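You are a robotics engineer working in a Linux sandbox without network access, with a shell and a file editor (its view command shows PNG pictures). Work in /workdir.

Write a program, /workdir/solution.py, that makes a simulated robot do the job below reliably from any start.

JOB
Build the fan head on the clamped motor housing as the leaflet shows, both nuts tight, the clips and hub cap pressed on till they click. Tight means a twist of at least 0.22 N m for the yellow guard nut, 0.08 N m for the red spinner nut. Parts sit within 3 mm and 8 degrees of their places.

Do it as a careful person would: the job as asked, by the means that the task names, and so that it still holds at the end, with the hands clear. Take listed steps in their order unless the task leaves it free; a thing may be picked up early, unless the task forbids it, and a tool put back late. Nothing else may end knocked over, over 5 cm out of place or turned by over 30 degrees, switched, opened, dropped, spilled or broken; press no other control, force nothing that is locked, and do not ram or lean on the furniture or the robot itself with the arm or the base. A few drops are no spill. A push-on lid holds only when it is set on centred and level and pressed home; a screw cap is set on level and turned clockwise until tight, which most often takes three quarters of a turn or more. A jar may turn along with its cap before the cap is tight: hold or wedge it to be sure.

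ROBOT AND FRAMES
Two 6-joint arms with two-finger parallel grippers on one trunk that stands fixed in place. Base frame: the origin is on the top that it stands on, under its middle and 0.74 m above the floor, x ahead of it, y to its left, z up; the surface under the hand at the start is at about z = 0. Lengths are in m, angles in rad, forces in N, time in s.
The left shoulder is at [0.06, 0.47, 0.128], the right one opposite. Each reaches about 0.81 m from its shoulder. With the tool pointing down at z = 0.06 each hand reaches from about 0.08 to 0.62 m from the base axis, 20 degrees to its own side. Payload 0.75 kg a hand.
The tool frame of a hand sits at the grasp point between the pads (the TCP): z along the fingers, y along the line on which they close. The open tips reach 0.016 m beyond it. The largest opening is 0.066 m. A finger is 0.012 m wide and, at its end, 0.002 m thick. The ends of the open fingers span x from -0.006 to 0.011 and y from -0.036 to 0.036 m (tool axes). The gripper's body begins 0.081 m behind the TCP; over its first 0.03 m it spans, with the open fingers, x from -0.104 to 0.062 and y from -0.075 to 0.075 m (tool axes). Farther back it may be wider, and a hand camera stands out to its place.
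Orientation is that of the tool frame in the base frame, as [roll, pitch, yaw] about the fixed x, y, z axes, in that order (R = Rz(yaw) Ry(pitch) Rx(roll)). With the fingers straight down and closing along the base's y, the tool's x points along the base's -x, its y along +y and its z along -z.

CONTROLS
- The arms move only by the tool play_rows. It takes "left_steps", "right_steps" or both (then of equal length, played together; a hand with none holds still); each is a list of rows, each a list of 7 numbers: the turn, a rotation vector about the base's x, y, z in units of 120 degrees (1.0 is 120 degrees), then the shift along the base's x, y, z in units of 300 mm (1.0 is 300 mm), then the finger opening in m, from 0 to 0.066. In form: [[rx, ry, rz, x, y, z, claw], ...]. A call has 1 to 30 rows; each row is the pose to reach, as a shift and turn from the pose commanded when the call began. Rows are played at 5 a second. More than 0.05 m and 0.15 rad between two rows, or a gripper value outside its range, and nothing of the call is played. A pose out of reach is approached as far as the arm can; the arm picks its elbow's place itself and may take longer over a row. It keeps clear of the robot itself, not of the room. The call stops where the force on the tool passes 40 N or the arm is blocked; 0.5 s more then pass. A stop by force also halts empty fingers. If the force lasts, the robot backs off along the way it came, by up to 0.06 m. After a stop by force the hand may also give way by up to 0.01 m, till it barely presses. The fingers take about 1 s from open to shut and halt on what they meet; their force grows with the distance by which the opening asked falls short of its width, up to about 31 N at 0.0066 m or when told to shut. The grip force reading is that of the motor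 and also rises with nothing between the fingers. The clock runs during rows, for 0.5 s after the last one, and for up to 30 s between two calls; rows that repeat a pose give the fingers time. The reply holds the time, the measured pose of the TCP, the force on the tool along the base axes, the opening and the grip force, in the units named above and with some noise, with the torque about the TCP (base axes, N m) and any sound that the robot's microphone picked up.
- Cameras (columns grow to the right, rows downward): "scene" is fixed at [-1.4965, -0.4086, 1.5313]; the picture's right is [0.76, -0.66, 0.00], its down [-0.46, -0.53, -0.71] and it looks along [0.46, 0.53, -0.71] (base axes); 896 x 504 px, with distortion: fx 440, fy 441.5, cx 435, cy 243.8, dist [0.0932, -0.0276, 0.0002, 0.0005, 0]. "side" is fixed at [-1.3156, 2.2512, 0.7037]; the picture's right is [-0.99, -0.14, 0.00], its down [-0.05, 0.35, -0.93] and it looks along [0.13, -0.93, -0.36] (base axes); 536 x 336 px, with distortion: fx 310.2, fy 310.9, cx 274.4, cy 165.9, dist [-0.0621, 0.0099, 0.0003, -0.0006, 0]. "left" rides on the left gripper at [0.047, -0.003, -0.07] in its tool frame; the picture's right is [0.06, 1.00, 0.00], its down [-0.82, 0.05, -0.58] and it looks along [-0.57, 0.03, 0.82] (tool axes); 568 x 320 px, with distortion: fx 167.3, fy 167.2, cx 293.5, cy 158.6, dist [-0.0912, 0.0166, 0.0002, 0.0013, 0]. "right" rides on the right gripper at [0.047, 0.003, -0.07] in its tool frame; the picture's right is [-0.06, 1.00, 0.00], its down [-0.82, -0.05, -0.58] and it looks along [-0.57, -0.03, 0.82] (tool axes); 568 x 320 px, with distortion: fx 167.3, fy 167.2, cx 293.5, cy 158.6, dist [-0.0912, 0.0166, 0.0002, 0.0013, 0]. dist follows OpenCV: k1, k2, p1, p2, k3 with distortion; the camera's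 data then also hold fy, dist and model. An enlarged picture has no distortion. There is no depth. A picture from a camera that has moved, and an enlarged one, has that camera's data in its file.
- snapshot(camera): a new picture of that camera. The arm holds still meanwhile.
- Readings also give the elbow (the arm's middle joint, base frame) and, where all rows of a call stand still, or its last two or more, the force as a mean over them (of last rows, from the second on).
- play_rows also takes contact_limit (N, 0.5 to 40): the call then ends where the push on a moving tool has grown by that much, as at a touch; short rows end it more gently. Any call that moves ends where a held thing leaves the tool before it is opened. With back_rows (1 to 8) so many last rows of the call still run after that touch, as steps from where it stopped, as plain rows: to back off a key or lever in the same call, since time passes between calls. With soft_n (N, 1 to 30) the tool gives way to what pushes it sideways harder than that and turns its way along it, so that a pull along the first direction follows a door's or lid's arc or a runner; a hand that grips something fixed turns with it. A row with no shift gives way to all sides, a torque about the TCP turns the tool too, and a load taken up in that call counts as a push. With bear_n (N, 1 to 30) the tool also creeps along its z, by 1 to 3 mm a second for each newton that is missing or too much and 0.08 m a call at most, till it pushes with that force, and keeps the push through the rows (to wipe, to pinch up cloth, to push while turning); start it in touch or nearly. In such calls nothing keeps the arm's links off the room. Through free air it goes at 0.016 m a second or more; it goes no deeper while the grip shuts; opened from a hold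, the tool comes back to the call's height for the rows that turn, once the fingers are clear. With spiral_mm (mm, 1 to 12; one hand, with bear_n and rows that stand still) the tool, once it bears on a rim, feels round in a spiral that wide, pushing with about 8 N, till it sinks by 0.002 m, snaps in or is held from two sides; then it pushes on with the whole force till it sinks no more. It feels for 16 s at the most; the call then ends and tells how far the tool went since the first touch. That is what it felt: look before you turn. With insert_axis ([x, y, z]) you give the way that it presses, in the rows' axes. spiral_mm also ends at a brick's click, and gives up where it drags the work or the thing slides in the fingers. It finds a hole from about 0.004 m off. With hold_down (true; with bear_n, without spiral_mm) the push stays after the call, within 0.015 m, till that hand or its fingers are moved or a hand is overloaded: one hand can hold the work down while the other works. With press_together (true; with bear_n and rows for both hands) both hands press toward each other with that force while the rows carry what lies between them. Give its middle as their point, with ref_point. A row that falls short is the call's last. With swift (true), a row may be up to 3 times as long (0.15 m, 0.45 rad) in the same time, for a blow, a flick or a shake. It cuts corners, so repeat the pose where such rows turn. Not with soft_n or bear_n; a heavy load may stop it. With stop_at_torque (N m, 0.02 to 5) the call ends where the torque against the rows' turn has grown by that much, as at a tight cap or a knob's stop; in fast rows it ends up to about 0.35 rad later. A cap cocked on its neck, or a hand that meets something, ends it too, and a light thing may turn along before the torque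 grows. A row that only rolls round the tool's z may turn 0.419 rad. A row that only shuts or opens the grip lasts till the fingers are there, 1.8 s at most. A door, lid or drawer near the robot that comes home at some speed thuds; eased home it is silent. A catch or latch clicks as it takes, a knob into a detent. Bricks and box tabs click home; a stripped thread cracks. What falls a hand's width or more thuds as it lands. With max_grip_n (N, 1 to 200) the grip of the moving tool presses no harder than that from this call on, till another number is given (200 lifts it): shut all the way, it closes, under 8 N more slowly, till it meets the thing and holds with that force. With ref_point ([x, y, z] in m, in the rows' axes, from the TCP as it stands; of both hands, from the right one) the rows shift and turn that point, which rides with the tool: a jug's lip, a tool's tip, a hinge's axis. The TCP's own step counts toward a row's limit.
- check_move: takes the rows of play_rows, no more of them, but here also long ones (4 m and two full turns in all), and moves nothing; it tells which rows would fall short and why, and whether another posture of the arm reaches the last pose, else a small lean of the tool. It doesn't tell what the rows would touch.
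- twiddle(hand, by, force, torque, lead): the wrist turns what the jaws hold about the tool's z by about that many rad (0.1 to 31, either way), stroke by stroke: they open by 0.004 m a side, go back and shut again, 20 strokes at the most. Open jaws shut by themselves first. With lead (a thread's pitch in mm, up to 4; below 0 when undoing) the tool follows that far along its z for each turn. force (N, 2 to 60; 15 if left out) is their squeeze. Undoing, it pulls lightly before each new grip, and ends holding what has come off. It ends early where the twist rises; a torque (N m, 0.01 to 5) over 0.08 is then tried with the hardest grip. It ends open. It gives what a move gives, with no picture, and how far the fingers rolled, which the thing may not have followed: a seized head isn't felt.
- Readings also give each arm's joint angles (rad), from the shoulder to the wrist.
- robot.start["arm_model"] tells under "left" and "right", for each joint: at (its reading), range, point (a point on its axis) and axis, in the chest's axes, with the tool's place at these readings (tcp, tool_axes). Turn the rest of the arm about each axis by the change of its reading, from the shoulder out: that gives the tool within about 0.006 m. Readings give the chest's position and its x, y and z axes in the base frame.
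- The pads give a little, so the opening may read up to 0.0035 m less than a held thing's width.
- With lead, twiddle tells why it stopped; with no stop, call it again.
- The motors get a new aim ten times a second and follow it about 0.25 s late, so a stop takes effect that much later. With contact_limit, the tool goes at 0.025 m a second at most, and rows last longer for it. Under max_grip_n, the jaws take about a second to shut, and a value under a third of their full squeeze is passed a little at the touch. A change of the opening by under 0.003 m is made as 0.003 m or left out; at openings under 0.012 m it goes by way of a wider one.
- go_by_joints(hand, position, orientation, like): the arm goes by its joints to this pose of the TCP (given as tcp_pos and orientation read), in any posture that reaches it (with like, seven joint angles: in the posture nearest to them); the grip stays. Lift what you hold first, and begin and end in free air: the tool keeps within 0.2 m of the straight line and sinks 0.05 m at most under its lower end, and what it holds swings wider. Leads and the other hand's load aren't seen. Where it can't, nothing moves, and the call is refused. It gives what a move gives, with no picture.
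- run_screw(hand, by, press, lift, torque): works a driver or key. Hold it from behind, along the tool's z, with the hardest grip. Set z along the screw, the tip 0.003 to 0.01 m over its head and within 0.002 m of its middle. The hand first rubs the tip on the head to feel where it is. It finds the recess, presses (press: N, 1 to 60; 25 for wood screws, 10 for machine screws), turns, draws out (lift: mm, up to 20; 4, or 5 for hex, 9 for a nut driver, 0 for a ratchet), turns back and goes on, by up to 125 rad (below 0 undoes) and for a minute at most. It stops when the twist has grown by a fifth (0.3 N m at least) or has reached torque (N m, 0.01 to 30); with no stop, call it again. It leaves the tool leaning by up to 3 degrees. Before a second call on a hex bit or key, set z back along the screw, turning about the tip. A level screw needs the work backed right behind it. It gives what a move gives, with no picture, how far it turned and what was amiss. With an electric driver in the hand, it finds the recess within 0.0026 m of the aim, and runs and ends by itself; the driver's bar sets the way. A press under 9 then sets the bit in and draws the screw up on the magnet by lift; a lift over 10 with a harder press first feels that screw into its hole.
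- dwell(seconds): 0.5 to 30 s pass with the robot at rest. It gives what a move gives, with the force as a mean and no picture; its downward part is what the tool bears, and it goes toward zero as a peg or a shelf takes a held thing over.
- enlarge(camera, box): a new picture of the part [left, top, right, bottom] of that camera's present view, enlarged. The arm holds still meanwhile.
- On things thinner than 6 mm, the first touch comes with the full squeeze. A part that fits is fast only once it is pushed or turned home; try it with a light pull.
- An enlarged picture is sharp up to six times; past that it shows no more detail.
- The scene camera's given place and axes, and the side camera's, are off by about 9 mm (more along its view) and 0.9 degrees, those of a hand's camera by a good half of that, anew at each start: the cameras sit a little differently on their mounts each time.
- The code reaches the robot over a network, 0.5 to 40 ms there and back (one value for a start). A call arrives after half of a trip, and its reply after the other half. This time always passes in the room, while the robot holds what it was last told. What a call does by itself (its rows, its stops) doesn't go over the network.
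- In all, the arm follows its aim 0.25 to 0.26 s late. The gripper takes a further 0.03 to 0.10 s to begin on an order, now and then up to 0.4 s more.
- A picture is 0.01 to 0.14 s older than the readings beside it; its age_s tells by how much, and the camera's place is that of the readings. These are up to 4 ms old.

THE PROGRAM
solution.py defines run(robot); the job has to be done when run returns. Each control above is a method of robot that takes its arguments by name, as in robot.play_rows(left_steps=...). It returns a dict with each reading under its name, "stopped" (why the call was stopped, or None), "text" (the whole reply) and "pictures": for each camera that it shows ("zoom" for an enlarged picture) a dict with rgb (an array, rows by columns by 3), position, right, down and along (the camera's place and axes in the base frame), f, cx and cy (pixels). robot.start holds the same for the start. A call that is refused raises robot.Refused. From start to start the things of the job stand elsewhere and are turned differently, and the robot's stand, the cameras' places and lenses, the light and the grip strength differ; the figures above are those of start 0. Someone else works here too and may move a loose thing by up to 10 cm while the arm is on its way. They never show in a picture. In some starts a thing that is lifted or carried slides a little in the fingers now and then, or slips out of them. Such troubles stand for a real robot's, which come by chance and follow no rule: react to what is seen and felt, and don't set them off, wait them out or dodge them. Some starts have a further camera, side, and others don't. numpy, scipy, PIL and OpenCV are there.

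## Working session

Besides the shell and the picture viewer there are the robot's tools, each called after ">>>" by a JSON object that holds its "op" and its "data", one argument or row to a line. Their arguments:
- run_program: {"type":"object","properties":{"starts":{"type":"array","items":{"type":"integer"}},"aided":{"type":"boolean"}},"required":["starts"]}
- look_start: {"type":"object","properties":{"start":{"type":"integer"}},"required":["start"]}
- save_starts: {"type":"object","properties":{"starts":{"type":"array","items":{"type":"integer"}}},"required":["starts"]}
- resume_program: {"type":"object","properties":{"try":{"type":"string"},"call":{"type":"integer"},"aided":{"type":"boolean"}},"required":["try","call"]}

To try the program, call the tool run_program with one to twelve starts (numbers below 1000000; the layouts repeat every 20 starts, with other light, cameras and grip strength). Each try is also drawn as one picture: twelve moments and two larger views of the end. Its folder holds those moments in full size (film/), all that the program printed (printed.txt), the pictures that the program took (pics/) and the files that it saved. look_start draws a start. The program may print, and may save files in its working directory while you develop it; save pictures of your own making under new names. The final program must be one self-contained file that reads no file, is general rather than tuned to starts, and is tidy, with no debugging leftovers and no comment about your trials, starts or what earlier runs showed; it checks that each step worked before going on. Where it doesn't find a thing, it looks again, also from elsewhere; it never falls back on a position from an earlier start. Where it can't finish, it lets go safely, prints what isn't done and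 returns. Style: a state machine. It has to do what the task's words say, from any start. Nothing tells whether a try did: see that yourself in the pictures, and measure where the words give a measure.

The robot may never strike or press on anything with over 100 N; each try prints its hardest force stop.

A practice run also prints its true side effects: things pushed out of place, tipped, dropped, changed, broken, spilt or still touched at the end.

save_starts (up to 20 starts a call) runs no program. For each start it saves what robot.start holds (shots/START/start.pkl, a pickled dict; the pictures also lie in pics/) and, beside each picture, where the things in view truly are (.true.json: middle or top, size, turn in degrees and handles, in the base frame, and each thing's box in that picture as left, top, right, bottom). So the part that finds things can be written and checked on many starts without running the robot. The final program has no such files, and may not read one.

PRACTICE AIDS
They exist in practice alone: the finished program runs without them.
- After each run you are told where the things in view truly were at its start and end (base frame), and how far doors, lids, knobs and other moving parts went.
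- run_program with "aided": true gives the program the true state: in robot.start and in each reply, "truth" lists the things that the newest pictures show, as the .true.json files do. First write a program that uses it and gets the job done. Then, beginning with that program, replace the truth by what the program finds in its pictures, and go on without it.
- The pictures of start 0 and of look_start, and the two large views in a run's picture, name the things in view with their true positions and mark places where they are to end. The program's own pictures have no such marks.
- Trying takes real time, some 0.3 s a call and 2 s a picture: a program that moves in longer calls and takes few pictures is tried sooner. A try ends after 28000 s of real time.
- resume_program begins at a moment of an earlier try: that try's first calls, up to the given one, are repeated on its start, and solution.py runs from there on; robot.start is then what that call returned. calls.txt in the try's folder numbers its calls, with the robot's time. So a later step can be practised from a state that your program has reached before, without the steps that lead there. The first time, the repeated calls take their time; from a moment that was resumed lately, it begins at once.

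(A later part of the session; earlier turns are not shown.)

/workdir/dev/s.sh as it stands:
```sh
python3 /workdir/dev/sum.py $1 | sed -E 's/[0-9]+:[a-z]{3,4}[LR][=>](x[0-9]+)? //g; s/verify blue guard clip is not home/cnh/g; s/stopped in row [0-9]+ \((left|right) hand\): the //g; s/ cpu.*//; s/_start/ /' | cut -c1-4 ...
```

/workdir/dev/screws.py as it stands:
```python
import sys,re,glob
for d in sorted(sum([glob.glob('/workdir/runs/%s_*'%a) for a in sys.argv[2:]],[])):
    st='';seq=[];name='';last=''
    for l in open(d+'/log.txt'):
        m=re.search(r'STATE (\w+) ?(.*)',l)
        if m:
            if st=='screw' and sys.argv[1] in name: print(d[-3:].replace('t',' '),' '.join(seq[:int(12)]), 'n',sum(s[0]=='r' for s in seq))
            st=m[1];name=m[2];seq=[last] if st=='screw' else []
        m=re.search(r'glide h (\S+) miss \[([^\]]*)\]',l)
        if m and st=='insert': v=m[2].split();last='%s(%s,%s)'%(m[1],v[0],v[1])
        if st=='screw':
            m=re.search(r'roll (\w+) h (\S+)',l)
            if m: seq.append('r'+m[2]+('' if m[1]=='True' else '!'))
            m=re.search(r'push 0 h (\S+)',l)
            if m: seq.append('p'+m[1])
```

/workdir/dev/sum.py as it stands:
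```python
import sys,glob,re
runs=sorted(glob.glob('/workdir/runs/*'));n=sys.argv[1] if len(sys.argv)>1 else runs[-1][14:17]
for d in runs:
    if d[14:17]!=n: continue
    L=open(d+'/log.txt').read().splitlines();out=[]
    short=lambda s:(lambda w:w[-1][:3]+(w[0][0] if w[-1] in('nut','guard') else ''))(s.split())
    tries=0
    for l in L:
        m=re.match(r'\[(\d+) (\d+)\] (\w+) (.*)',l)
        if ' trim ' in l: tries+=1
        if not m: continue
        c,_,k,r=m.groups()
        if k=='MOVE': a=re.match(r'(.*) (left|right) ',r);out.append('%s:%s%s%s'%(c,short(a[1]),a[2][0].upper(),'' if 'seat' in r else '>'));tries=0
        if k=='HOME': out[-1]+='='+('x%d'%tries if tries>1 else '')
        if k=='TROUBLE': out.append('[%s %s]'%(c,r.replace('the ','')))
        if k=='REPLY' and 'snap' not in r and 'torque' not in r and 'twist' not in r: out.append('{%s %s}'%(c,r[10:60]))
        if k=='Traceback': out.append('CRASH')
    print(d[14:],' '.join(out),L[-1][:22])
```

>>> {"op": "run_program", "data": {
  "starts": [103,112,113,114,115,116,117,118,119,120,121,122]
}}

```text
start 103: the program ran to its end; ended at 1045 s after 576 calls; force stops 0; side effects: none; picture: runs/045_start103/film.png
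truly, at the start (base frame, m): fan motor middle [0.353, 0.388, 0.039], turned 150.0 degrees; grey rear guard middle [0.198, 0.183, 0.022], turned -85.0 degrees; teal rotor middle [0.416, 0.208, 0.01], turned -64.0 degrees; white front guard middle [0.213, -0.157, 0.026], turned 158.0 degrees; yellow guard nut middle [0.507, 0.358, 0.007], turned 177.0 degrees; red spinner nut middle [0.489, 0.03, 0.008], turned -97.0 degrees; teal hub cap middle [0.424, -0.381, 0.007], turned 108.0 degrees; blue guard clip middle [0.41, -0.084, 0.007], turned 87.0 degrees; blue guard clip middle [0.392, -0.161, 0.007], turned 151.0 degrees; blue guard clip middle [0.218, 0.048, 0.007], turned -102.0 degrees; blue guard clip middle [0.456, -0.129, 0.007], turned -9.0 degrees; leaflet middle [0.634, -0.09, 0.133], turned -90.0 degrees
truly, at the end (base frame, m): fan motor middle [0.31, 0.03, 0.087], turned 86.0 degrees; grey rear guard middle [0.31, 0.029, 0.092], turned -90.0 degrees; teal rotor middle [0.305, 0.035, 0.106], turned 175.0 degrees; white front guard middle [0.309, 0.029, 0.127], turned 90.0 degrees; yellow guard nut middle [0.31, 0.03, 0.081], turned 71.0 degrees; red spinner nut middle [0.31, 0.03, 0.124], turned -81.0 degrees; teal hub cap middle [0.309, 0.029, 0.148], turned 156.0 degrees; blue guard clip middle [0.234, -0.047, 0.112], turned 113.0 degrees; blue guard clip middle [0.386, -0.046, 0.112], turned 66.0 degrees
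verify: the blue guard clip is not home
verify: the teal hub cap is not home
The fan head is built.

start 112: the program ran to its end; ended at 938 s after 518 calls; force stops 0; side effects: none; picture: runs/045_start112/film.png
truly, at the start (base frame, m): fan motor middle [0.454, -0.064, 0.039], turned 60.0 degrees; grey rear guard middle [0.209, 0.134, 0.022], turned 171.0 degrees; teal rotor middle [0.519, 0.249, 0.01], turned 62.0 degrees; white front guard middle [0.178, -0.19, 0.026], turned -99.0 degrees; yellow guard nut middle [0.317, 0.325, 0.007], turned 152.0 degrees; red spinner nut middle [0.484, 0.098, 0.008], turned 134.0 degrees; teal hub cap middle [0.434, -0.24, 0.007], turned -138.0 degrees; blue guard clip middle [0.382, -0.305, 0.007], turned 130.0 degrees; blue guard clip middle [0.21, -0.406, 0.007], turned 113.0 degrees; blue guard clip middle [0.367, -0.23, 0.007], turned 87.0 degrees; blue guard clip middle [0.431, 0.07, 0.007], turned -72.0 degrees; leaflet middle [0.634, -0.14, 0.133], turned -90.0 degrees
truly, at the end (base frame, m): fan motor middle [0.31, -0.019, 0.087], turned 86.0 degrees; grey rear guard middle [0.311, -0.02, 0.092], turned -180.0 degrees; teal rotor middle [0.317, -0.021, 0.106], turned 24.0 degrees; white front guard middle [0.31, -0.02, 0.127], turned 0.0 degrees; yellow guard nut middle [0.31, -0.02, 0.081], turned 91.0 degrees; red spinner nut middle [0.31, -0.019, 0.124], turned 133.0 degrees; teal hub cap middle [0.31, -0.02, 0.148], turned -110.0 degrees; blue guard clip middle [0.236, -0.096, 0.112], turned 159.0 degrees; blue guard clip middle [0.387, -0.095, 0.112], turned 72.0 degrees; blue guard clip middle [0.386, 0.056, 0.112], turned -70.0 degrees; leaflet middle [0.634, -0.14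, 0.133], turned -90.0 degrees
approach: the red spinner nut is not where it was
The fan head is built.

start 113: the program ran to its end; ended at 900 s after 514 calls; force stops 0; side effects: none; picture: runs/045_start113/film.png
truly, at the start (base frame, m): fan motor middle [0.304, -0.118, 0.039], turned -56.0 degrees; grey rear guard middle [0.109, 0.214, 0.022], turned -65.0 degrees; teal rotor middle [0.349, 0.25, 0.01], turned 87.0 degrees; white front guard middle [0.006, -0.2, 0.026], turned -131.0 degrees; yellow guard nut middle [0.251, 0.41, 0.007], turned -136.0 degrees; red spinner nut middle [0.321, -0.169, 0.008], turned 176.0 degrees; teal hub cap middle [0.235, -0.299, 0.007], turned 8.0 degrees; blue guard clip middle [0.353, -0.085, 0.007], turned 151.0 degrees; blue guard clip middle [0.309, -0.273, 0.007], turned -129.0 degrees; blue guard clip middle [0.311, -0.319, 0.007], turned 171.0 degrees; leaflet middle [0.484, -0.14, 0.133], turned -90.0 degrees
truly, at the end (base frame, m): fan motor middle [0.16, -0.02, 0.087], turned -94.0 degrees; grey rear guard middle [0.159, -0.02, 0.092], turned 1.0 degrees; teal rotor middle [0.168, -0.02, 0.106], turned 40.0 degrees; white front guard middle [0.16, -0.019, 0.127], turned -179.0 degrees; yellow guard nut middle [0.16, -0.02, 0.081], turned 160.0 degrees; red spinner nut middle [0.16, -0.02, 0.124], turned 171.0 degrees; teal hub cap middle [0.16, -0.019, 0.148], turned 38.0 degrees; blue guard clip middle [0.083, 0.054, 0.112], turned -158.0 degrees; blue guard clip middle [0.236, -0.095, 0.112], turned -67.0 degrees; blue guard clip middle [0.085, -0.097, 0.112], turned 20.0 degrees; leaflet middle [0.484, -0.14, 0.133], turned -90.0 degrees
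The fan head is built.

start 114: the program ran to its end; ended at 960 s after 525 calls; force stops 1, the hardest at 40 N; side effects: none; picture: runs/045_start114/film.png
truly, at the start (base frame, m): fan motor middle [0.611, 0.182, 0.039], turned -144.0 degrees; grey rear guard middle [0.272, 0.248, 0.022], turned -103.0 degrees; teal rotor middle [0.519, 0.405, 0.01], turned 73.0 degrees; white front guard middle [0.257, -0.195, 0.026], turned -70.0 degrees; yellow guard nut middle [0.486, 0.045, 0.007], turned -117.0 degrees; red spinner nut middle [0.465, -0.227, 0.008], turned -83.0 degrees; teal hub cap middle [0.441, -0.441, 0.007], turned -30.0 degrees; blue guard clip middle [0.419, -0.331, 0.007], turned -46.0 degrees; blue guard clip middle [0.494, -0.282, 0.007], turned -28.0 degrees; blue guard clip middle [0.555, -0.299, 0.007], turned -82.0 degrees; blue guard clip middle [0.344, -0.365, 0.007], turned -33.0 degrees; leaflet middle [0.681, -0.149, 0.133], turned -91.0 degrees
truly, at the end (base frame, m): fan motor middle [0.36, -0.021, 0.087], turned -94.0 degrees; grey rear guard middle [0.359, -0.019, 0.092], turned 179.0 degrees; teal rotor middle [0.365, -0.026, 0.106], turned -3.0 degrees; white front guard middle [0.359, -0.02, 0.127], turned -91.0 degrees; yellow guard nut middle [0.36, -0.02, 0.081], turned 179.0 degrees; red spinner nut middle [0.36, -0.021, 0.124], turned -58.0 degrees; teal hub cap middle [0.359, -0.02, 0.148], turned 28.0 degrees; blue guard clip middle [0.434, -0.096, 0.112], turned 67.0 degrees; blue guard clip middle [0.284, 0.057, 0.112], turned 72.0 degrees; blue guard clip middle [0.436, 0.055, 0.112], turned -67.0 degrees; blue guard clip middle [0.283, -0.094, 0.112], turned -6.0 degrees
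verify: the blue guard clip is not home
The fan head is built.

start 115: the program ran to its end; ended at 919 s after 512 calls; force stops 0; side effects: none; picture: runs/045_start115/film.png
truly, at the start (base frame, m): fan motor middle [0.455, 0.017, 0.039], turned -98.0 degrees; grey rear guard middle [0.238, 0.252, 0.022], turned 21.0 degrees; teal rotor middle [0.512, 0.233, 0.01], turned 71.0 degrees; white front guard middle [0.211, -0.185, 0.026], turned -74.0 degrees; yellow guard nut middle [0.368, 0.429, 0.007], turned -18.0 degrees; red spinner nut middle [0.404, -0.281, 0.008], turned -86.0 degrees; teal hub cap middle [0.332, -0.424, 0.007], turned 49.0 degrees; blue guard clip middle [0.385, 0.072, 0.007], turned 11.0 degrees; blue guard clip middle [0.428, -0.099, 0.007], turned 23.0 degrees; blue guard clip middle [0.387, 0.163, 0.007], turned 178.0 degrees; blue guard clip middle [0.408, -0.234, 0.007], turned 24.0 degrees; leaflet middle [0.634, -0.09, 0.133], turned -90.0 degrees
truly, at the end (base frame, m): fan motor middle [0.31, 0.03, 0.087], turned -94.0 degrees; grey rear guard middle [0.309, 0.031, 0.092], turned 91.0 degrees; teal rotor middle [0.318, 0.031, 0.106], turned 40.0 degrees; white front guard middle [0.309, 0.03, 0.127], turned 1.0 degrees; yellow guard nut middle [0.31, 0.03, 0.081], turned -80.0 degrees; red spinner nut middle [0.31, 0.03, 0.124], turned -31.0 degrees; teal hub cap middle [0.309, 0.03, 0.148], turned 66.0 degrees; blue guard clip middle [0.233, 0.105, 0.112], turned -31.0 degrees; blue guard clip middle [0.386, -0.044, 0.112], turned 23.0 degrees; blue guard clip middle [0.384, 0.107, 0.112], turned 150.0 degrees; blue guard clip middle [0.235, -0.046, 0.112], turned 40.0 degrees
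The fan head is built.

start 116: the program ran to its end; ended at 927 s after 518 calls; force stops 0; side effects: none; picture: runs/045_start116/film.png
truly, at the start (base frame, m): fan motor middle [0.364, 0.306, 0.039], turned -113.0 degrees; grey rear guard middle [0.203, 0.284, 0.022], turned -77.0 degrees; teal rotor middle [0.448, 0.178, 0.01], turned -70.0 degrees; white front guard middle [0.232, -0.223, 0.026], turned 17.0 degrees; yellow guard nut middle [0.477, 0.382, 0.007], turned 138.0 degrees; red spinner nut middle [0.418, -0.018, 0.008], turned 141.0 degrees; teal hub cap middle [0.434, -0.318, 0.007], turned 43.0 degrees; blue guard clip middle [0.276, 0.084, 0.007], turned 78.0 degrees; blue guard clip middle [0.38, -0.178, 0.007], turned -15.0 degrees; blue guard clip middle [0.352, -0.015, 0.007], turned -147.0 degrees; blue guard clip middle [0.233, -0.409, 0.007], turned -91.0 degrees; leaflet middle [0.584, -0.14, 0.133], turned -90.0 degrees
truly, at the end (base frame, m): fan motor middle [0.26, -0.02, 0.087], turned -94.0 degrees; grey rear guard middle [0.259, -0.019, 0.092], turned 180.0 degrees; teal rotor middle [0.253, -0.022, 0.106], turned -129.0 degrees; white front guard middle [0.259, -0.02, 0.127], turned 0.0 degrees; yellow guard nut middle [0.26, -0.02, 0.081], turned 74.0 degrees; red spinner nut middle [0.26, -0.02, 0.124], turned 60.0 degrees; teal hub cap middle [0.259, -0.02, 0.148], turned 12.0 degrees; blue guard clip middle [0.184, 0.057, 0.112], turned 64.0 degrees; blue guard clip middle [0.183, -0.095, 0.112], turned 75.0 degrees; blue guard clip middle [0.336, 0.056, 0.112], turned -106.0 degrees; leaflet middle [0.584, -0.14, 0.133], turned -90.0 degrees
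The fan head is built.

start 117: the program ran to its end; ended at 1020 s after 556 calls; force stops 0; side effects: none; picture: runs/045_start117/film.png
truly, at the start (base frame, m): fan motor middle [0.394, -0.029, 0.039], turned -106.0 degrees; grey rear guard middle [0.203, 0.115, 0.022], turned -156.0 degrees; teal rotor middle [0.508, 0.133, 0.01], turned 172.0 degrees; white front guard middle [0.055, -0.208, 0.026], turned -88.0 degrees; yellow guard nut middle [0.334, 0.302, 0.007], turned -2.0 degrees; red spinner nut middle [0.372, -0.206, 0.008], turned -132.0 degrees; teal hub cap middle [0.207, -0.488, 0.007], turned -36.0 degrees; blue guard clip middle [0.253, -0.161, 0.007], turned 133.0 degrees; blue guard clip middle [0.389, -0.098, 0.007], turned 3.0 degrees; blue guard clip middle [0.343, -0.395, 0.007], turned 148.0 degrees; blue guard clip middle [0.193, -0.339, 0.007], turned 84.0 degrees; leaflet middle [0.534, -0.19, 0.133], turned -90.0 degrees
truly, at the end (base frame, m): grey rear guard middle [0.21, -0.07, 0.092], turned -90.0 degrees; teal rotor middle [0.214, -0.064, 0.106], turned 99.0 degrees; white front guard middle [0.209, -0.07, 0.127], turned -90.0 degrees; yellow guard nut middle [0.21, -0.07, 0.081], turned 99.0 degrees; red spinner nut middle [0.21, -0.07, 0.124], turned -150.0 degrees; teal hub cap middle [0.209, -0.07, 0.148], turned 52.0 degrees; blue guard clip middle [0.285, -0.146, 0.112], turned -1.0 degrees; blue guard clip middle [0.286, 0.005, 0.112], turned 77.0 degrees; leaflet middle [0.534, -0.19, 0.133], turned -90.0 degrees
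approach: the yellow guard nut is not where it was
verify: the blue guard clip is not home
The fan head is built.

start 118: the program ran to its end; ended at 1034 s after 583 calls; force stops 0; side effects: none; picture: runs/045_start118/film.png
truly, at the start (base frame, m): fan motor middle [0.415, 0.39, 0.039], turned 44.0 degrees; grey rear guard middle [0.288, 0.213, 0.022], turned -97.0 degrees; teal rotor middle [0.517, 0.262, 0.01], turned -84.0 degrees; white front guard middle [0.166, -0.23, 0.026], turned 13.0 degrees; yellow guard nut middle [0.277, 0.421, 0.007], turned -39.0 degrees; red spinner nut middle [0.403, -0.145, 0.008], turned 63.0 degrees; teal hub cap middle [0.332, -0.286, 0.007], turned -61.0 degrees; blue guard clip middle [0.441, 0.096, 0.007], turned 147.0 degrees; blue guard clip middle [0.427, -0.267, 0.007], turned -120.0 degrees; blue guard clip middle [0.385, -0.024, 0.007], turned 102.0 degrees; blue guard clip middle [0.473, -0.217, 0.007], turned 154.0 degrees; leaflet middle [0.62, -0.101, 0.133], turned -89.0 degrees
truly, at the end (base frame, m): fan motor middle [0.31, 0.03, 0.087], turned -94.0 degrees; grey rear guard middle [0.31, 0.03, 0.092], turned -90.0 degrees; teal rotor middle [0.304, 0.026, 0.106], turned -101.0 degrees; white front guard middle [0.309, 0.03, 0.127], turned 180.0 degrees; yellow guard nut middle [0.31, 0.03, 0.081], turned -87.0 degrees; red spinner nut middle [0.31, 0.03, 0.124], turned -92.0 degrees; teal hub cap middle [0.309, 0.03, 0.148], turned -32.0 degrees; blue guard clip middle [0.386, 0.105, 0.112], turned 148.0 degrees; blue guard clip middle [0.235, 0.106, 0.112], turned 71.0 degrees; blue guard clip middle [0.385, -0.046, 0.112], turned -98.0 degrees
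survey: the right camera did not see the housing and a guard well
The fan head is built.

start 119: the program ran to its end; ended at 976 s after 528 calls; force stops 0; side effects: none; picture: runs/045_start119/film.png
truly, at the start (base frame, m): fan motor middle [0.495, -0.229, 0.039], turned -172.0 degrees; grey rear guard middle [0.171, 0.189, 0.022], turned 126.0 degrees; teal rotor middle [0.464, 0.28, 0.01], turned -47.0 degrees; white front guard middle [0.175, -0.151, 0.026], turned -78.0 degrees; yellow guard nut middle [0.366, 0.475, 0.007], turned 47.0 degrees; red spinner nut middle [0.472, -0.074, 0.008], turned 118.0 degrees; teal hub cap middle [0.382, -0.245, 0.007], turned 50.0 degrees; blue guard clip middle [0.421, 0.107, 0.007], turned -16.0 degrees; blue guard clip middle [0.373, -0.072, 0.007], turned 31.0 degrees; blue guard clip middle [0.498, -0.295, 0.007], turned -66.0 degrees; blue guard clip middle [0.491, 0.083, 0.007], turned -44.0 degrees; leaflet middle [0.634, -0.09, 0.133], turned -90.0 degrees
truly, at the end (base frame, m): grey rear guard middle [0.309, 0.031, 0.092], turned 90.0 degrees; teal rotor middle [0.304, 0.025, 0.106], turned -98.0 degrees; white front guard middle [0.309, 0.03, 0.127], turned 0.0 degrees; yellow guard nut middle [0.31, 0.03, 0.081], turned -19.0 degrees; red spinner nut middle [0.31, 0.03, 0.124], turned -140.0 degrees; teal hub cap middle [0.309, 0.03, 0.148], turned 79.0 degrees; blue guard clip middle [0.385, 0.107, 0.112], turned -2.0 degrees; blue guard clip middle [0.233, 0.106, 0.112], turned -89.0 degrees
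verify: the blue guard clip is not home
The fan head is built.

start 120: the program ran to its end; ended at 1006 s after 567 calls; force stops 0; side effects: none; picture: runs/045_start120/film.png
truly, at the start (base frame, m): fan motor middle [0.172, 0.04, 0.039], turned -120.0 degrees; grey rear guard middle [0.197, 0.201, 0.022], turned -83.0 degrees; teal rotor middle [0.411, 0.19, 0.01], turned -17.0 degrees; white front guard middle [0.16, -0.195, 0.026], turned -71.0 degrees; yellow guard nut middle [0.415, 0.37, 0.007], turned -16.0 degrees; red spinner nut middle [0.337, -0.046, 0.008], turned 29.0 degrees; teal hub cap middle [0.432, -0.279, 0.007], turned 96.0 degrees; blue guard clip middle [0.391, -0.005, 0.007], turned -27.0 degrees; blue guard clip middle [0.453, -0.337, 0.007], turned -107.0 degrees; blue guard clip middle [0.349, -0.168, 0.007], turned -59.0 degrees; blue guard clip middle [0.432, -0.156, 0.007], turned -179.0 degrees; leaflet middle [0.584, -0.14, 0.133], turned -90.0 degrees
truly, at the end (base frame, m): fan motor middle [0.26, -0.02, 0.087], turned -94.0 degrees; grey rear guard middle [0.26, -0.02, 0.092], turned 0.0 degrees; teal rotor middle [0.26, -0.027, 0.106], turned -50.0 degrees; white front guard middle [0.26, -0.02, 0.127], turned -90.0 degrees; yellow guard nut middle [0.26, -0.02, 0.081], turned -63.0 degrees; teal hub cap middle [0.26, -0.02, 0.148], turned 68.0 degrees; blue guard clip middle [0.184, -0.095, 0.112], turned -80.0 degrees; blue guard clip middle [0.336, 0.055, 0.112], turned -57.0 degrees; blue guard clip middle [0.336, -0.096, 0.112], turned -21.0 degrees; blue guard clip middle [0.185, 0.056, 0.112], turned -111.0 degrees; leaflet middle [0.584, -0.14, 0.133], turned -90.0 degrees
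verify: the blue guard clip is not home
verify: the blue guard clip is not home
The fan head is built.

start 121: the program ran to its end; ended at 985 s after 550 calls; force stops 1, the hardest at 40 N; side effects: none; picture: runs/045_start121/film.png
truly, at the start (base frame, m): fan motor middle [0.221, -0.032, 0.039], turned 127.0 degrees; grey rear guard middle [0.24, 0.143, 0.022], turned -76.0 degrees; teal rotor middle [0.569, 0.231, 0.01], turned -126.0 degrees; white front guard middle [0.359, -0.245, 0.026], turned -91.0 degrees; yellow guard nut middle [0.181, 0.32, 0.007], turned -59.0 degrees; red spinner nut middle [0.401, -0.033, 0.008], turned -134.0 degrees; teal hub cap middle [0.206, -0.397, 0.007], turned -150.0 degrees; blue guard clip middle [0.216, -0.16, 0.007], turned 131.0 degrees; blue guard clip middle [0.453, -0.113, 0.007], turned 19.0 degrees; blue guard clip middle [0.495, -0.226, 0.007], turned -46.0 degrees; blue guard clip middle [0.336, -0.436, 0.007], turned -74.0 degrees; leaflet middle [0.634, -0.14, 0.133], turned -90.0 degrees
truly, at the end (base frame, m): fan motor middle [0.31, -0.021, 0.087], turned 86.0 degrees; grey rear guard middle [0.309, -0.02, 0.092], turned -90.0 degrees; teal rotor middle [0.304, -0.016, 0.106], turned -179.0 degrees; white front guard middle [0.308, -0.02, 0.127], turned -90.0 degrees; yellow guard nut middle [0.31, -0.02, 0.081], turned -108.0 degrees; red spinner nut middle [0.31, -0.021, 0.124], turned 174.0 degrees; teal hub cap middle [0.308, -0.02, 0.148], turned 15.0 degrees; blue guard clip middle [0.385, 0.056, 0.112], turned 165.0 degrees; blue guard clip middle [0.233, 0.056, 0.112], turned 24.0 degrees; blue guard clip middle [0.385, -0.095, 0.112], turned -72.0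 degrees; leaflet middle [0.634, -0.14, 0.133], turned -90.0 degrees
approach: the red spinner nut is not where it was
verify: the blue guard clip is not home
verify: the blue guard clip is not home
The fan head is built.

start 122: the program ran to its end; ended at 1101 s after 603 calls; force stops 1, the hardest at 40 N; side effects: none; picture: runs/045_start122/film.png
truly, at the start (base frame, m): fan motor middle [0.288, 0.03, 0.039], turned -92.0 degrees; grey rear guard middle [0.325, 0.212, 0.022], turned -80.0 degrees; teal rotor middle [0.568, 0.205, 0.01], turned -68.0 degrees; white front guard middle [0.24, -0.183, 0.026], turned -105.0 degrees; yellow guard nut middle [0.383, 0.406, 0.007], turned 177.0 degrees; red spinner nut middle [0.475, 0.024, 0.008], turned 63.0 degrees; teal hub cap middle [0.249, -0.384, 0.007], turned 146.0 degrees; blue guard clip middle [0.27, 0.071, 0.007], turned 153.0 degrees; blue guard clip middle [0.375, -0.337, 0.007], turned -163.0 degrees; blue guard clip middle [0.441, -0.107, 0.007], turned 149.0 degrees; blue guard clip middle [0.37, -0.442, 0.007], turned 129.0 degrees; leaflet middle [0.631, -0.196, 0.133], turned -88.0 degrees
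truly, at the end (base frame, m): fan motor middle [0.36, -0.02, 0.087], turned -94.0 degrees; grey rear guard middle [0.361, -0.021, 0.092], turned -90.0 degrees; teal rotor middle [0.353, -0.024, 0.106], turned -116.0 degrees; white front guard middle [0.36, -0.021, 0.127], turned -90.0 degrees; yellow guard nut middle [0.36, -0.02, 0.081], turned 99.0 degrees; red spinner nut middle [0.36, -0.02, 0.124], turned 14.0 degrees; teal hub cap middle [0.36, -0.021, 0.148], turned 37.0 degrees; blue guard clip middle [0.285, 0.056, 0.112], turned -130.0 degrees; blue guard clip middle [0.436, -0.097, 0.112], turned -38.0 degrees; blue guard clip middle [0.437, 0.055, 0.112], turned -161.0 degrees; blue guard clip middle [0.284, -0.096, 0.112], turned 172.0 degrees; leaflet middle [0.631, -0.196, 0.133], turned -88.0 degrees
approach: the yellow guard nut is not where it was
verify: the blue guard clip is not home
The fan head is built.
```

```bash
cd /workdir && sh dev/s.sh 045; python3 dev/screws.py red 045; grep -v "glide\|trim" runs/045_start118/log.txt | cut -c1-170 | head -48
```

```text
045 103 336:cliR [372 cnh] 524:capR [552 verify teal hub cap is not home] [576 1045]
045 112 209:nutrL [212 approach red spinner nut is not where it was] [518 938]
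045 113 [514 900]
045 114 417:cliR {460 force on the to} [464 cnh] [525 960]
045 115 [512 919]
045 116 [518 927]
045 117 [148 approach yellow guard nut is not where it was] 436:cliR [471 cnh] [556 1020]
045 118 [87 survey right camera did not see housing and a guard well] [583 1034]
045 119 448:cliL [481 cnh] [528 976]
045 120 429:cliR [464 cnh] 484:cliR [515 cnh] [567 1006]
045 121 [93 approach red spinner nut is not where it was] 387:cliR [418 cnh] 472:cliR [504 cnh] [550 985]
045 122 185:nutyR [190 approach yellow guard nut is not where it was] 446:cliR [482 cnh] [603 1101]
103 5.8(-0.,0.9) r5.7 r3.7 r1.5 r1.4 r1.1 r4.2 r-0.2 r1.0! p0.9 n 8
112 5.6(0.5,0.6) r5.5 r5.4 r3.1 r2.9 r1.6 r0.8 r-0.2 r-0.7! p-0.8 n 8
113 5.6(0.5,0.9) r5.4 r4.0 r4.6 r2.2 r2.0 r0.0 r-0.5 r-0.7! p-0.5 n 8
114 5.9(-0.5,0.4) r5.8 r3.2 r1.6 r0.2 r0.7 r1.8 r-1.1 r1.5! p1.5 n 8
115 5.8(1.,-1.2) r5.4 r4.9 r2.4 r1.9 r1.1 r-0.8 r-1.3 r-1.9! p-2.0 n 8
116 6.4(0.2,0.4) r5.7 r5.2 r5.8 r0.1 r0.6 r0.3 r0.8 r-1.5! p-1.6 n 8
117 6.1(0.6,0.3) r5.6 r4.8 r2.7 r1.2 r0.6 r0.0 r-0.0 r-0.6! p-0.7 n 8
118 5.6(-0.7,-0.7) r5.4 r2.8 r1.2 r0.8 r0.1 r-1.6 r-0.2 r-0.3! p-0.3 n 8
119 5.9(0.1,-0.) r5.6 r4.6 r5.0 r1.6 r2.7 r0.7 r-0.3 r-1.4! p-1.3 n 8
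120 6.0(0.2,1.5) r5.5 r4.4 r4.4 r2.7 r0.3 r-1.9 r-0.6 r0.6! p0.6 n 8
121 5.5(-0.1,-0.4) r5.0 r4.7 r4.4 r1.2 r-0.9 r-1.5 r-0.3 r-0.3! p-0.4 n 8
122 5.9(-0.2,-0.) r5.8 r2.8 r4.6 r1.9 r2.0 r-1.0 r-1.3 r-1.7! p-1.8 n 8
[0 0] STATE survey None
[1 0] fingers fingers 1.00 n 72/72 moved [-3.3  1.3  2.7  2.  -3.7  0.3]
[2 0] fingers fingers 1.00 n 72/72 moved [ 8.1 -2.  -2.8  5.6  7.8 -7.6]
[6 6] spot leaflet 0.56 0.70 n 55/96 moved [101.8 -15.9 -84.3 -33.3 192.3  39.9]
[7 6] spot motor housing 0.48 0.36 0.32 0.36 0.52 0.29 0.15 0.20 n 27/88 moved [  21.7    5.9   -2.4    4.4    5.5 -119.4]
[8 6] spot motor housing 0.15 0.16 0.14 0.12 0.09 0.07 0.11 0.09 n 12/80 moved [  23.6    0.9   -4.5   10.9   10.7 -101.5]
[9 6] spot motor housing 0.16 0.16 0.14 0.12 0.13 0.16 0.15 0.13 n 15/91 moved [  4.4 -13.6   0.2   4.    0.3 -78.4]
[10 6] spot white front guard 0.16 0.23 0.23 0.23 0.17 n 15/138 moved [ -6.2   8.9   3.5  26.6  -1.1 -37.1]
[11 6] spot white front guard 0.18 0.22 0.35 0.23 0.20 n 24/143 moved [ 15.3  14.2  -8.1 -20.7 -12.7 -28.5]
[12 6] spot white front guard 0.13 0.33 0.29 0.29 0.22 n 20/129 moved [-12.7  31.5  -1.   -7.7   3.3 125. ]
[13 6] spot grey rear guard 0.15 0.17 0.16 0.23 0.19 n 23/218 moved [-16.6   4.3  -2.6  -6.8  -2.  -42.4]
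[14 6] spot grey rear guard 0.39 0.34 0.35 0.46 0.34 n 50/220 moved [   6.2   22.8  -17.8  -50.3   -3.2 -305. ]
[15 6] spot grey rear guard 0.07 0.08 0.10 0.16 0.07 n 22/222 moved [-17.1  -2.9   3.5   6.2   8.7  -4.6]
[18 12] spot motor housing 0.14 0.12 0.12 0.16 0.15 0.18 0.11 0.16 n 15/82 moved [  4.    3.2   3.4 -14.9   3.6 -44.9]
[19 12] spot motor housing 0.16 0.14 0.21 0.18 0.11 0.16 0.13 0.15 n 17/82 moved [  -6.6    3.9   -0.4    1.7   -4.9 -274.4]
[20 12] spot motor housing 0.11 0.13 0.14 0.08 0.18 0.13 0.16 0.12 n 15/79 moved [ 10.5  -9.4  -3.4  -5.5  16.7 161.7]
[21 12] spot white front guard 0.27 0.42 0.51 0.51 0.51 n 85/166 moved [  2.6  -3.5   5.  -21.4  11.2 -99.2]
[22 12] spot white front guard 0.16 0.12 0.13 0.10 0.22 n 21/122 moved [19.6 10.6  1.1 -6.4  0.8 22. ]
[23 12] spot white front guard 0.04 0.05 0.14 0.07 0.06 n 18/126 moved [-24.2  16.9   3.8 -20.3  -5.3 -25.5]
[24 12] spot grey rear guard 0.45 0.38 0.48 0.54 0.45 n 125/232 moved [   0.1   -4.4  -17.   -26.3  -29.7 -127.9]
[25 12] spot grey rear guard 0.12 0.10 0.12 0.14 0.12 n 27/220 moved [ 35.8  -3.9  -5.1  39.4 -11.6 102.2]
[26 12] spot grey rear guard 0.20 0.18 0.19 0.11 0.16 n 34/219 moved [ 50.4  27.5  -2.7  12.2  22.7 143. ]
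[29 17] spot motor housing 0.32 0.18 0.25 0.22 0.39 0.41 0.19 0.21 n 34/82 moved [  17.1   25.7  -37.   -75.7   52.2 -268.8]
[30 17] spot motor housing 0.19 0.14 0.19 0.13 0.15 0.13 0.15 0.14 n 17/88 moved [ 13.3  12.3  -4.4 -21.3  -8.8 -27.9]
[31 17] spot motor housing 0.17 0.12 0.18 0.17 0.14 0.22 0.15 0.21 n 18/100 moved [  0.7  24.1  19.7  49.9 -57.1  -6.5]
[32 17] spot white front guard 0.16 0.15 0.25 0.26 0.23 n 26/142 moved [ 26.9  23.1  -4.3  -7.1  11.3 172.9]
[33 17] spot white front guard 0.15 0.07 0.22 0.24 0.19 n 26/135 moved [  24.1   -9.4  -19.5  -52.8   81.8 -165.1]
[34 17] spot white front guard 0.10 0.26 0.21 0.10 0.18 n 28/148 moved [-12.1  -5.8   7.   31.2 -12.6 147.1]
[35 17] spot grey rear guard 0.18 0.19 0.22 0.20 0.16 n 48/221 moved [ -6.4  11.5  13.7  50.5 -33.2 182.6]
[36 17] spot grey rear guard 0.16 0.19 0.26 0.15 0.27 n 47/218 moved [ 34.5  47.  -37.1 -47.4  66.1  88.8]
[37 17] spot grey rear guard 0.21 0.18 0.24 0.26 0.17 n 49/220 moved [-17.7  19.8  -0.9  -2.7   0.1 -29. ]
[40 24] spot motor housing 0.38 0.30 0.27 0.38 0.45 0.46 0.42 0.26 n 43/98 moved [   8.    -1.3    5.9   15.5    3.2 -337.6]
[41 24] spot motor housing 0.09 0.08 0.25 0.23 0.23 0.25 0.17 0.13 n 20/80 moved [-26.   16.3  -4.    4.7  -3.  435.6]
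[42 24] spot motor housing 0.16 0.16 0.11 0.10 0.09 0.09 0.11 0.07 n 12/86 moved [  -4.3   -0.4    2.5  -11.2   -1.3 -512.5]
[43 24] spot white front guard 0.15 0.13 0.23 0.22 0.22 n 27/116 moved [-22.8 142.7 -57.9 -70.   -3.7 273.7]
[44 24] spot white front guard 0.33 0.33 0.24 0.31 0.24 n 46/141 moved [-23.6  26.4 -34.8 -69.  -19.8 252.5]
[45 24] spot white front guard 0.14 0.21 0.19 0.18 0.16 n 24/124 moved [  5.1 156.1 -51.7 -61.3   0.1 220.1]
[46 24] spot grey rear guard 0.10 0.13 0.10 0.08 0.14 n 31/220 moved [-22.6   0.2   7.1   8.3  -1.1 -48. ]
[47 24] spot grey rear guard 0.24 0.26 0.21 0.24 0.20 n 38/221 moved [ -0.4  38.7 -20.8 -71.5 -14.8  79.5]
[48 24] spot grey rear guard 0.13 0.17 0.15 0.13 0.11 n 25/220 moved [ 12.4   0.3   0.4  -5.3  -3.5 176.3]
[52 35] spot motor housing 0.53 0.48 0.38 0.82 0.82 0.78 0.11 0.41 n 62/109 moved [ -3.9   2.   -1.7  17.7   1.3 335.8]
[53 35] spot white front guard 0.17 0.26 0.25 0.25 0.17 n 22/154 moved [ -6.4  -3.4   0.5   3.6   1.1 198.3]
[54 35] spot white front guard 0.11 0.20 0.20 0.18 0.15 n 25/128 moved [26.3  2.9 -1.   3.2  4.4 47.2]
[55 35] spot white front guard 0.31 0.28 0.20 0.22 0.11 n 18/116 moved [ 33.6  23.5  -2.9   3.1   3.5 146.5]
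[56 35] spot grey rear guard 0.19 0.14 0.11 0.17 0.15 n 36/219 moved [   7.3   13.1    0.2    0.3   -1.4 -193.8]
[57 35] spot grey rear guard 0.62 0.99 0.99 0.58 0.54 n 126/219 moved [ -7.3   0.2   1.4   4.4   4.9 182.2]
[60 40] spot white front guard 0.39 0.39 0.99 0.99 0.99 n 75/137 moved [ -7.7 -20.    3.   -7.4   3.  209.2]
[62 43] look grey rear guard 0.99 n 181/232 moved [-0.3 -1.   0.8 -3.6  1.3 -0.3]
```

```bash
cd /workdir && grep -v "glide\|trim" runs/045_start118/log.txt | cut -c1-170 | sed -n 49,78p; grep -H "spot leaflet" runs/04[2345]*/log.txt | sed 's/runs.//; s/.log.txt//; s/spot leaflet//' | cut -c1-120 | awk '{print}' | sort -k4 | head -60; cd runs/045_start118; ls p0*all.jpg | head -3; ls s006*; cat /workdir/dev/grid.py
```

```text
[63 43] look motor housing 0.89 n 40/78 moved [-0.9 -1.   0.3 -0.1 -7.6  2.4]
[65 47] look grey rear guard 1.00 n 79/226 moved [-0.1 -1.4  1.6 -1.1  1.4  0.7]
[66 47] look motor housing 0.87 n 91/105 moved [-2.4 -0.5  0.7 -5.6  5.  -3.7]
[68 51] look grey rear guard 0.98 n 130/224 moved [-1.2  0.2  0.2  3.7  2.6  1.6]
[69 51] look motor housing 0.85 n 83/105 moved [-1.3 -0.3  0.3 -0.1 -2.5 -0.7]
[71 53] look grey rear guard 0.99 n 195/232 moved [-0.2 -0.5  0.  -0.2  0.9  0.1]
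[72 53] look motor housing 0.82 n 60/81 moved [-0.5 -0.1  0.2  1.6  3.9 -1.1]
[74 59] look grey rear guard 0.98 n 194/232 moved [-1.1 -0.9  0.2 -1.8  4.   1.4]
[75 59] look motor housing 0.63 n 36/73 moved [-1.3 -0.2  0.7 -1.9  6.6 -2.8]
[78 68] look white front guard 0.08 n 10/148 moved [-38.1  17.    8.6  38.2  14.7  -5.2]
[78 68] look nothing to see
[80 73] look white front guard 0.68 n 45/137 moved [ 46.7 -12.8  15.9 -58.4  16.7 -26.1]
[81 73] look motor housing 0.31 n 32/102 moved [  2.5  -4.9  -7.4 -15.1 -10.6 -11.3]
[82 77] look nothing to see
[83 77] look motor housing 0.24 n 20/86 moved [-1.5  6.7  3.9  5.9 12.7  4.3]
[85 81] look white front guard 0.20 n 25/156 moved [-0.3  2.6  0.8  8.6 -1.8 -0.8]
[85 81] look nothing to see
[87 86] look white front guard 0.33 n 42/158 moved [ -1.8  -3.5  -4.4 -11.8  -6.    5. ]
[87 86] look nothing to see
[87 86] TROUBLE survey the right camera did not see the housing and a guard well
[87 86] STATE recover None
[87 86] STATE survey None
[88 86] fingers fingers 0.88 n 63/72 moved [ 8.1 -2.  -2.8  5.9  8.4 -8. ]
[90 89] fingers fingers 1.00 n 72/72 moved [ 8.1 -2.  -2.8  5.4  8.1 -7.8]
[94 96] spot motor housing 0.39 0.36 0.35 0.94 0.94 0.94 0.36 0.36 n 103/109 moved [ -2.   -2.2  -0.5  -3.9  -1.7 346.2]
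[95 96] spot white front guard 0.10 0.12 0.18 0.07 0.10 n 12/121 moved [ -21.1   21.2    0.5   -0.8   -1.3 -131.8]
[96 96] spot white front guard 0.14 0.26 0.13 0.21 0.19 n 13/124 moved [17.6 18.2 -0.2  1.4  0.4 -4.8]
[97 96] spot white front guard 0.02 0.08 0.07 0.06 0.04 n 10/122 moved [ 30.5 -49.2   0.    0.8  -0.3  30.1]
[98 96] spot grey rear guard 0.11 0.08 0.17 0.09 0.11 n 22/218 moved [ 30.  -29.7   0.    0.6  -0.2 -14.6]
[99 96] spot grey rear guard 0.16 0.17 0.17 0.13 0.15 n 23/218 moved [-20.7  14.2   0.5  -1.9  -2.   -2.9]
043_start98:[6 6]  0.95 0.30 n 62/96 moved [  5.1 -50.5  17.  -24.9 -58.7 337.7]
043_start91:[6 5]  0.64 0.38 n 47/96 moved [-11.4   4.8  18.1 -24.  -31.1 253.7]
042_start86:[6 6]  0.61 0.48 n 48/96 moved [ 115.    76.6 -103.1 -109.3  208.7  247.5]
043_start91:[7 5]  0.75 0.62 n 51/96 moved [116.9 -21.  -70.2 -20.9 133.8 287.4]
045_start121:[8 9]  0.90 0.62 n 66/96 moved [-20.8  -4.3  26.3 -20.1 -70.9 269.9]
045_start118:[6 6]  0.56 0.70 n 55/96 moved [101.8 -15.9 -84.3 -33.3 192.3  39.9]
044_start111:[6 6]  1.00 0.74 n 66/96 moved [ -8.5  47.3  20.2 -24.6 -24.4 251.5]
044_start100:[6 6]  0.91 0.82 n 71/96 moved [ -8.3  -2.2  19.3 -48.7 -14.7 302.6]
045_start120:[6 6]  0.92 0.82 n 72/96 moved [-10.4  -2.8  19.9 -49.8 -14.8 299.2]
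042_start80:[6 6]  0.92 0.82 n 73/96 moved [ -3.4  -3.8  15.7 -61.7  -4.  293.5]
044_start102:[6 6]  0.73 0.86 n 65/96 moved [  9.4   0.3  -5.1  37.9 -12.7   8.6]
044_start101:[12 18]  0.60 0.88 n 69/96 moved [ -6.8 -45.7  26.3 -36.8 -48.3 -41.3]
043_start93:[11 14]  0.83 0.88 n 69/96 moved [ 1.1 -2.7  2.4 13.9 -4.3 24.4]
043_start97:[11 15]  0.96 0.88 n 81/96 moved [ -8.5   2.5  14.6   7.2  -0.8 307.2]
043_start90:[6 6]  0.85 0.89 n 66/96 moved [-2.4 -5.6  4.9 19.6  5.2 39. ]
042_start73:[8 10]  0.89 0.89 n 70/96 moved [  3.3   0.    1.7  10.2  -0.4 317.8]
045_start115:[6 6]  0.84 0.89 n 71/96 moved [ 18.6  12.2 -15.5 -13.2  70.4 -20.4]
045_start113:[6 6]  0.84 0.89 n 72/96 moved [ 11.2  -6.6  -8.8  -9.6  50.8 107.4]
045_start117:[11 15]  0.89 0.89 n 74/96 moved [ -8.9   3.9  13.1  -6.7 -27.2 287.5]
045_start112:[6 6]  0.83 0.90 n 64/96 moved [ -5.    3.6  10.3 -28.8  -2.7  -7.9]
042_start86:[7 6]  0.89 0.91 n 60/96 moved [  2.6   1.7  22.3 -46.6 -50.9   4.1]
045_start116:[6 6]  0.91 0.91 n 73/96 moved [ 24.9   7.5 -31.3  25.   78.7 324.7]
045_start114:[6 6]  0.99 0.91 n 75/96 moved [ -0.7  30.4   4.5  85.7 -29.2 271.8]
044_start107:[6 6]  0.73 0.92 n 71/96 moved [-0.5 -0.4  1.8 18.2 19.8 19. ]
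044_start105:[6 6]  0.94 0.92 n 73/96 moved [  3.   -5.5   7.1 -26.4  19.  325.2]
042_start83:[6 6]  0.93 0.93 n 63/96 moved [  0.9  -1.1   5.4  27.5 -11.8 307.7]
045_start122:[6 6]  0.53 0.93 n 64/96 moved [ 38.2  -9.  -15.   34.1  15.1  -0.4]
042_start81:[8 9]  0.90 0.93 n 65/96 moved [-21.7   7.5  26.4 -36.9 -65.1 -40.8]
042_start82:[6 6]  0.50 0.93 n 74/96 moved [ 26.3  -5.5 -18.6  28.   32.2  -5.2]
045_start119:[8 9]  0.83 0.93 n 74/96 moved [ 34.    1.6 -20.9  92.   22.5 -70.4]
043_start95:[6 6]  0.85 0.93 n 75/96 moved [ 15.5   2.5 -12.7 -25.5  74.9 -31.9]
044_start106:[6 6]  0.68 0.94 n 61/96 moved [-13.5 -41.8  21.5 -46.1 -67.1   3.7]
044_start109:[6 6]  0.94 0.94 n 76/96 moved [ 10.8   4.5  -8.2  -7.8  51.  285.1]
042_start85:[6 6]  0.94 0.94 n 79/96 moved [  3.3  -3.9   8.1 -26.6  17.8 325.8]
042_start87:[6 6]  0.95 0.95 n 69/96 moved [  0.8  -3.1   2.5  16.2  19.4 320.3]
044_start103:[6 6]  0.95 0.95 n 71/96 moved [  3.2  -0.2   7.1  20.2  17.5 302.7]
045_start103:[6 6]  0.94 0.95 n 72/96 moved [ 2.9 -0.9  7.  23.8 12.7  3.1]
043_start92:[6 6]  0.86 0.96 n 75/96 moved [  9.5   8.8  -2.1  11.5   5.4 -32.4]
044_start108:[6 6]  0.96 0.96 n 80/96 moved [ 33.3  10.3 -27.4 -16.8  97.8 275.8]
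042_start77:[11 14]  0.96 0.96 n 81/96 moved [ -8.1   1.6  14.5   7.9  -1.5 303.1]
043_start96:[6 6]  0.85 0.97 n 73/96 moved [  2.1   4.5   7.9  51.7  -8.6 -11.4]
043_start89:[6 6]  0.97 0.97 n 75/96 moved [  7.5   6.4  -8.1  -2.1  49.8 291.8]
042_start84:[6 6]  0.83 0.98 n 80/96 moved [-21.    2.8  27.3  -2.7 -52.3  66.3]
043_start88:[6 6]  0.98 0.98 n 83/96 moved [ 35.9   9.  -27.6 -13.2  95.1 279. ]
044_start104:[6 6]  0.79 0.99 n 71/96 moved [-22.4   0.1  28.8  -5.6 -54.9  66.2]
043_start94:[6 6]  0.88 0.99 n 73/96 moved [ 17.4   1.8  -0.6  76.7 -36.7 -31.9]
043_start99:[6 6]  0.99 0.99 n 77/96 moved [ 33.8  17.3 -33.9  36.5 136.7 223.7]
044_start110:[6 6]  0.57 1.00 n 79/96 moved [ 13.5 -28.1  -8.  -47.2  59.3  37.9]
p005_all.jpg
p017_all.jpg
p028_all.jpg
s006_leafletl.jpg
s006_leafletl.pkl
import sys,cv2,numpy as np
# usage: grid.py out cols scale [rot] files...
out=sys.argv[1];cols=int(sys.argv[2]);sc=float(sys.argv[3]);fs=sys.argv[4:]
rot=False
if fs[0]=='rot':rot=True;fs=fs[1:]
ims=[]
for f in fs:
    a=cv2.imread(f)
    if rot:a=cv2.rotate(a,cv2.ROTATE_180)
    a=cv2.resize(a,None,fx=sc,fy=sc,interpolation=cv2.INTER_CUBIC if sc>1 else cv2.INTER_AREA)
    cv2.putText(a,f.split('/')[-1][:-4],(3,14),0,0.5,(0,255,255),1);ims.append(a)
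h=max(a.shape[0] for a in ims);w=max(a.shape[1] for a in ims)
n=(len(ims)+cols-1)//cols
G=np.zeros((n*h,cols*w,3),np.uint8)
for i,a in enumerate(ims):G[i//cols*h:i//cols*h+a.shape[0],i%cols*w:i%cols*w+a.shape[1]]=a
cv2.imwrite(out,G)
```

```bash
cd /workdir/runs && python3 ../dev/grid.py /workdir/dev/a.png 2 1 045_start118/s006_leafletl.jpg 043_start91/s007_leafletl.jpg 043_start99/s006_leafletl.jpg 044_start108/s006_leafletl.jpg 043_start98/s006_leafletl.jpg 045_start118/p005_all.jpg
```

```text
(no output)
```

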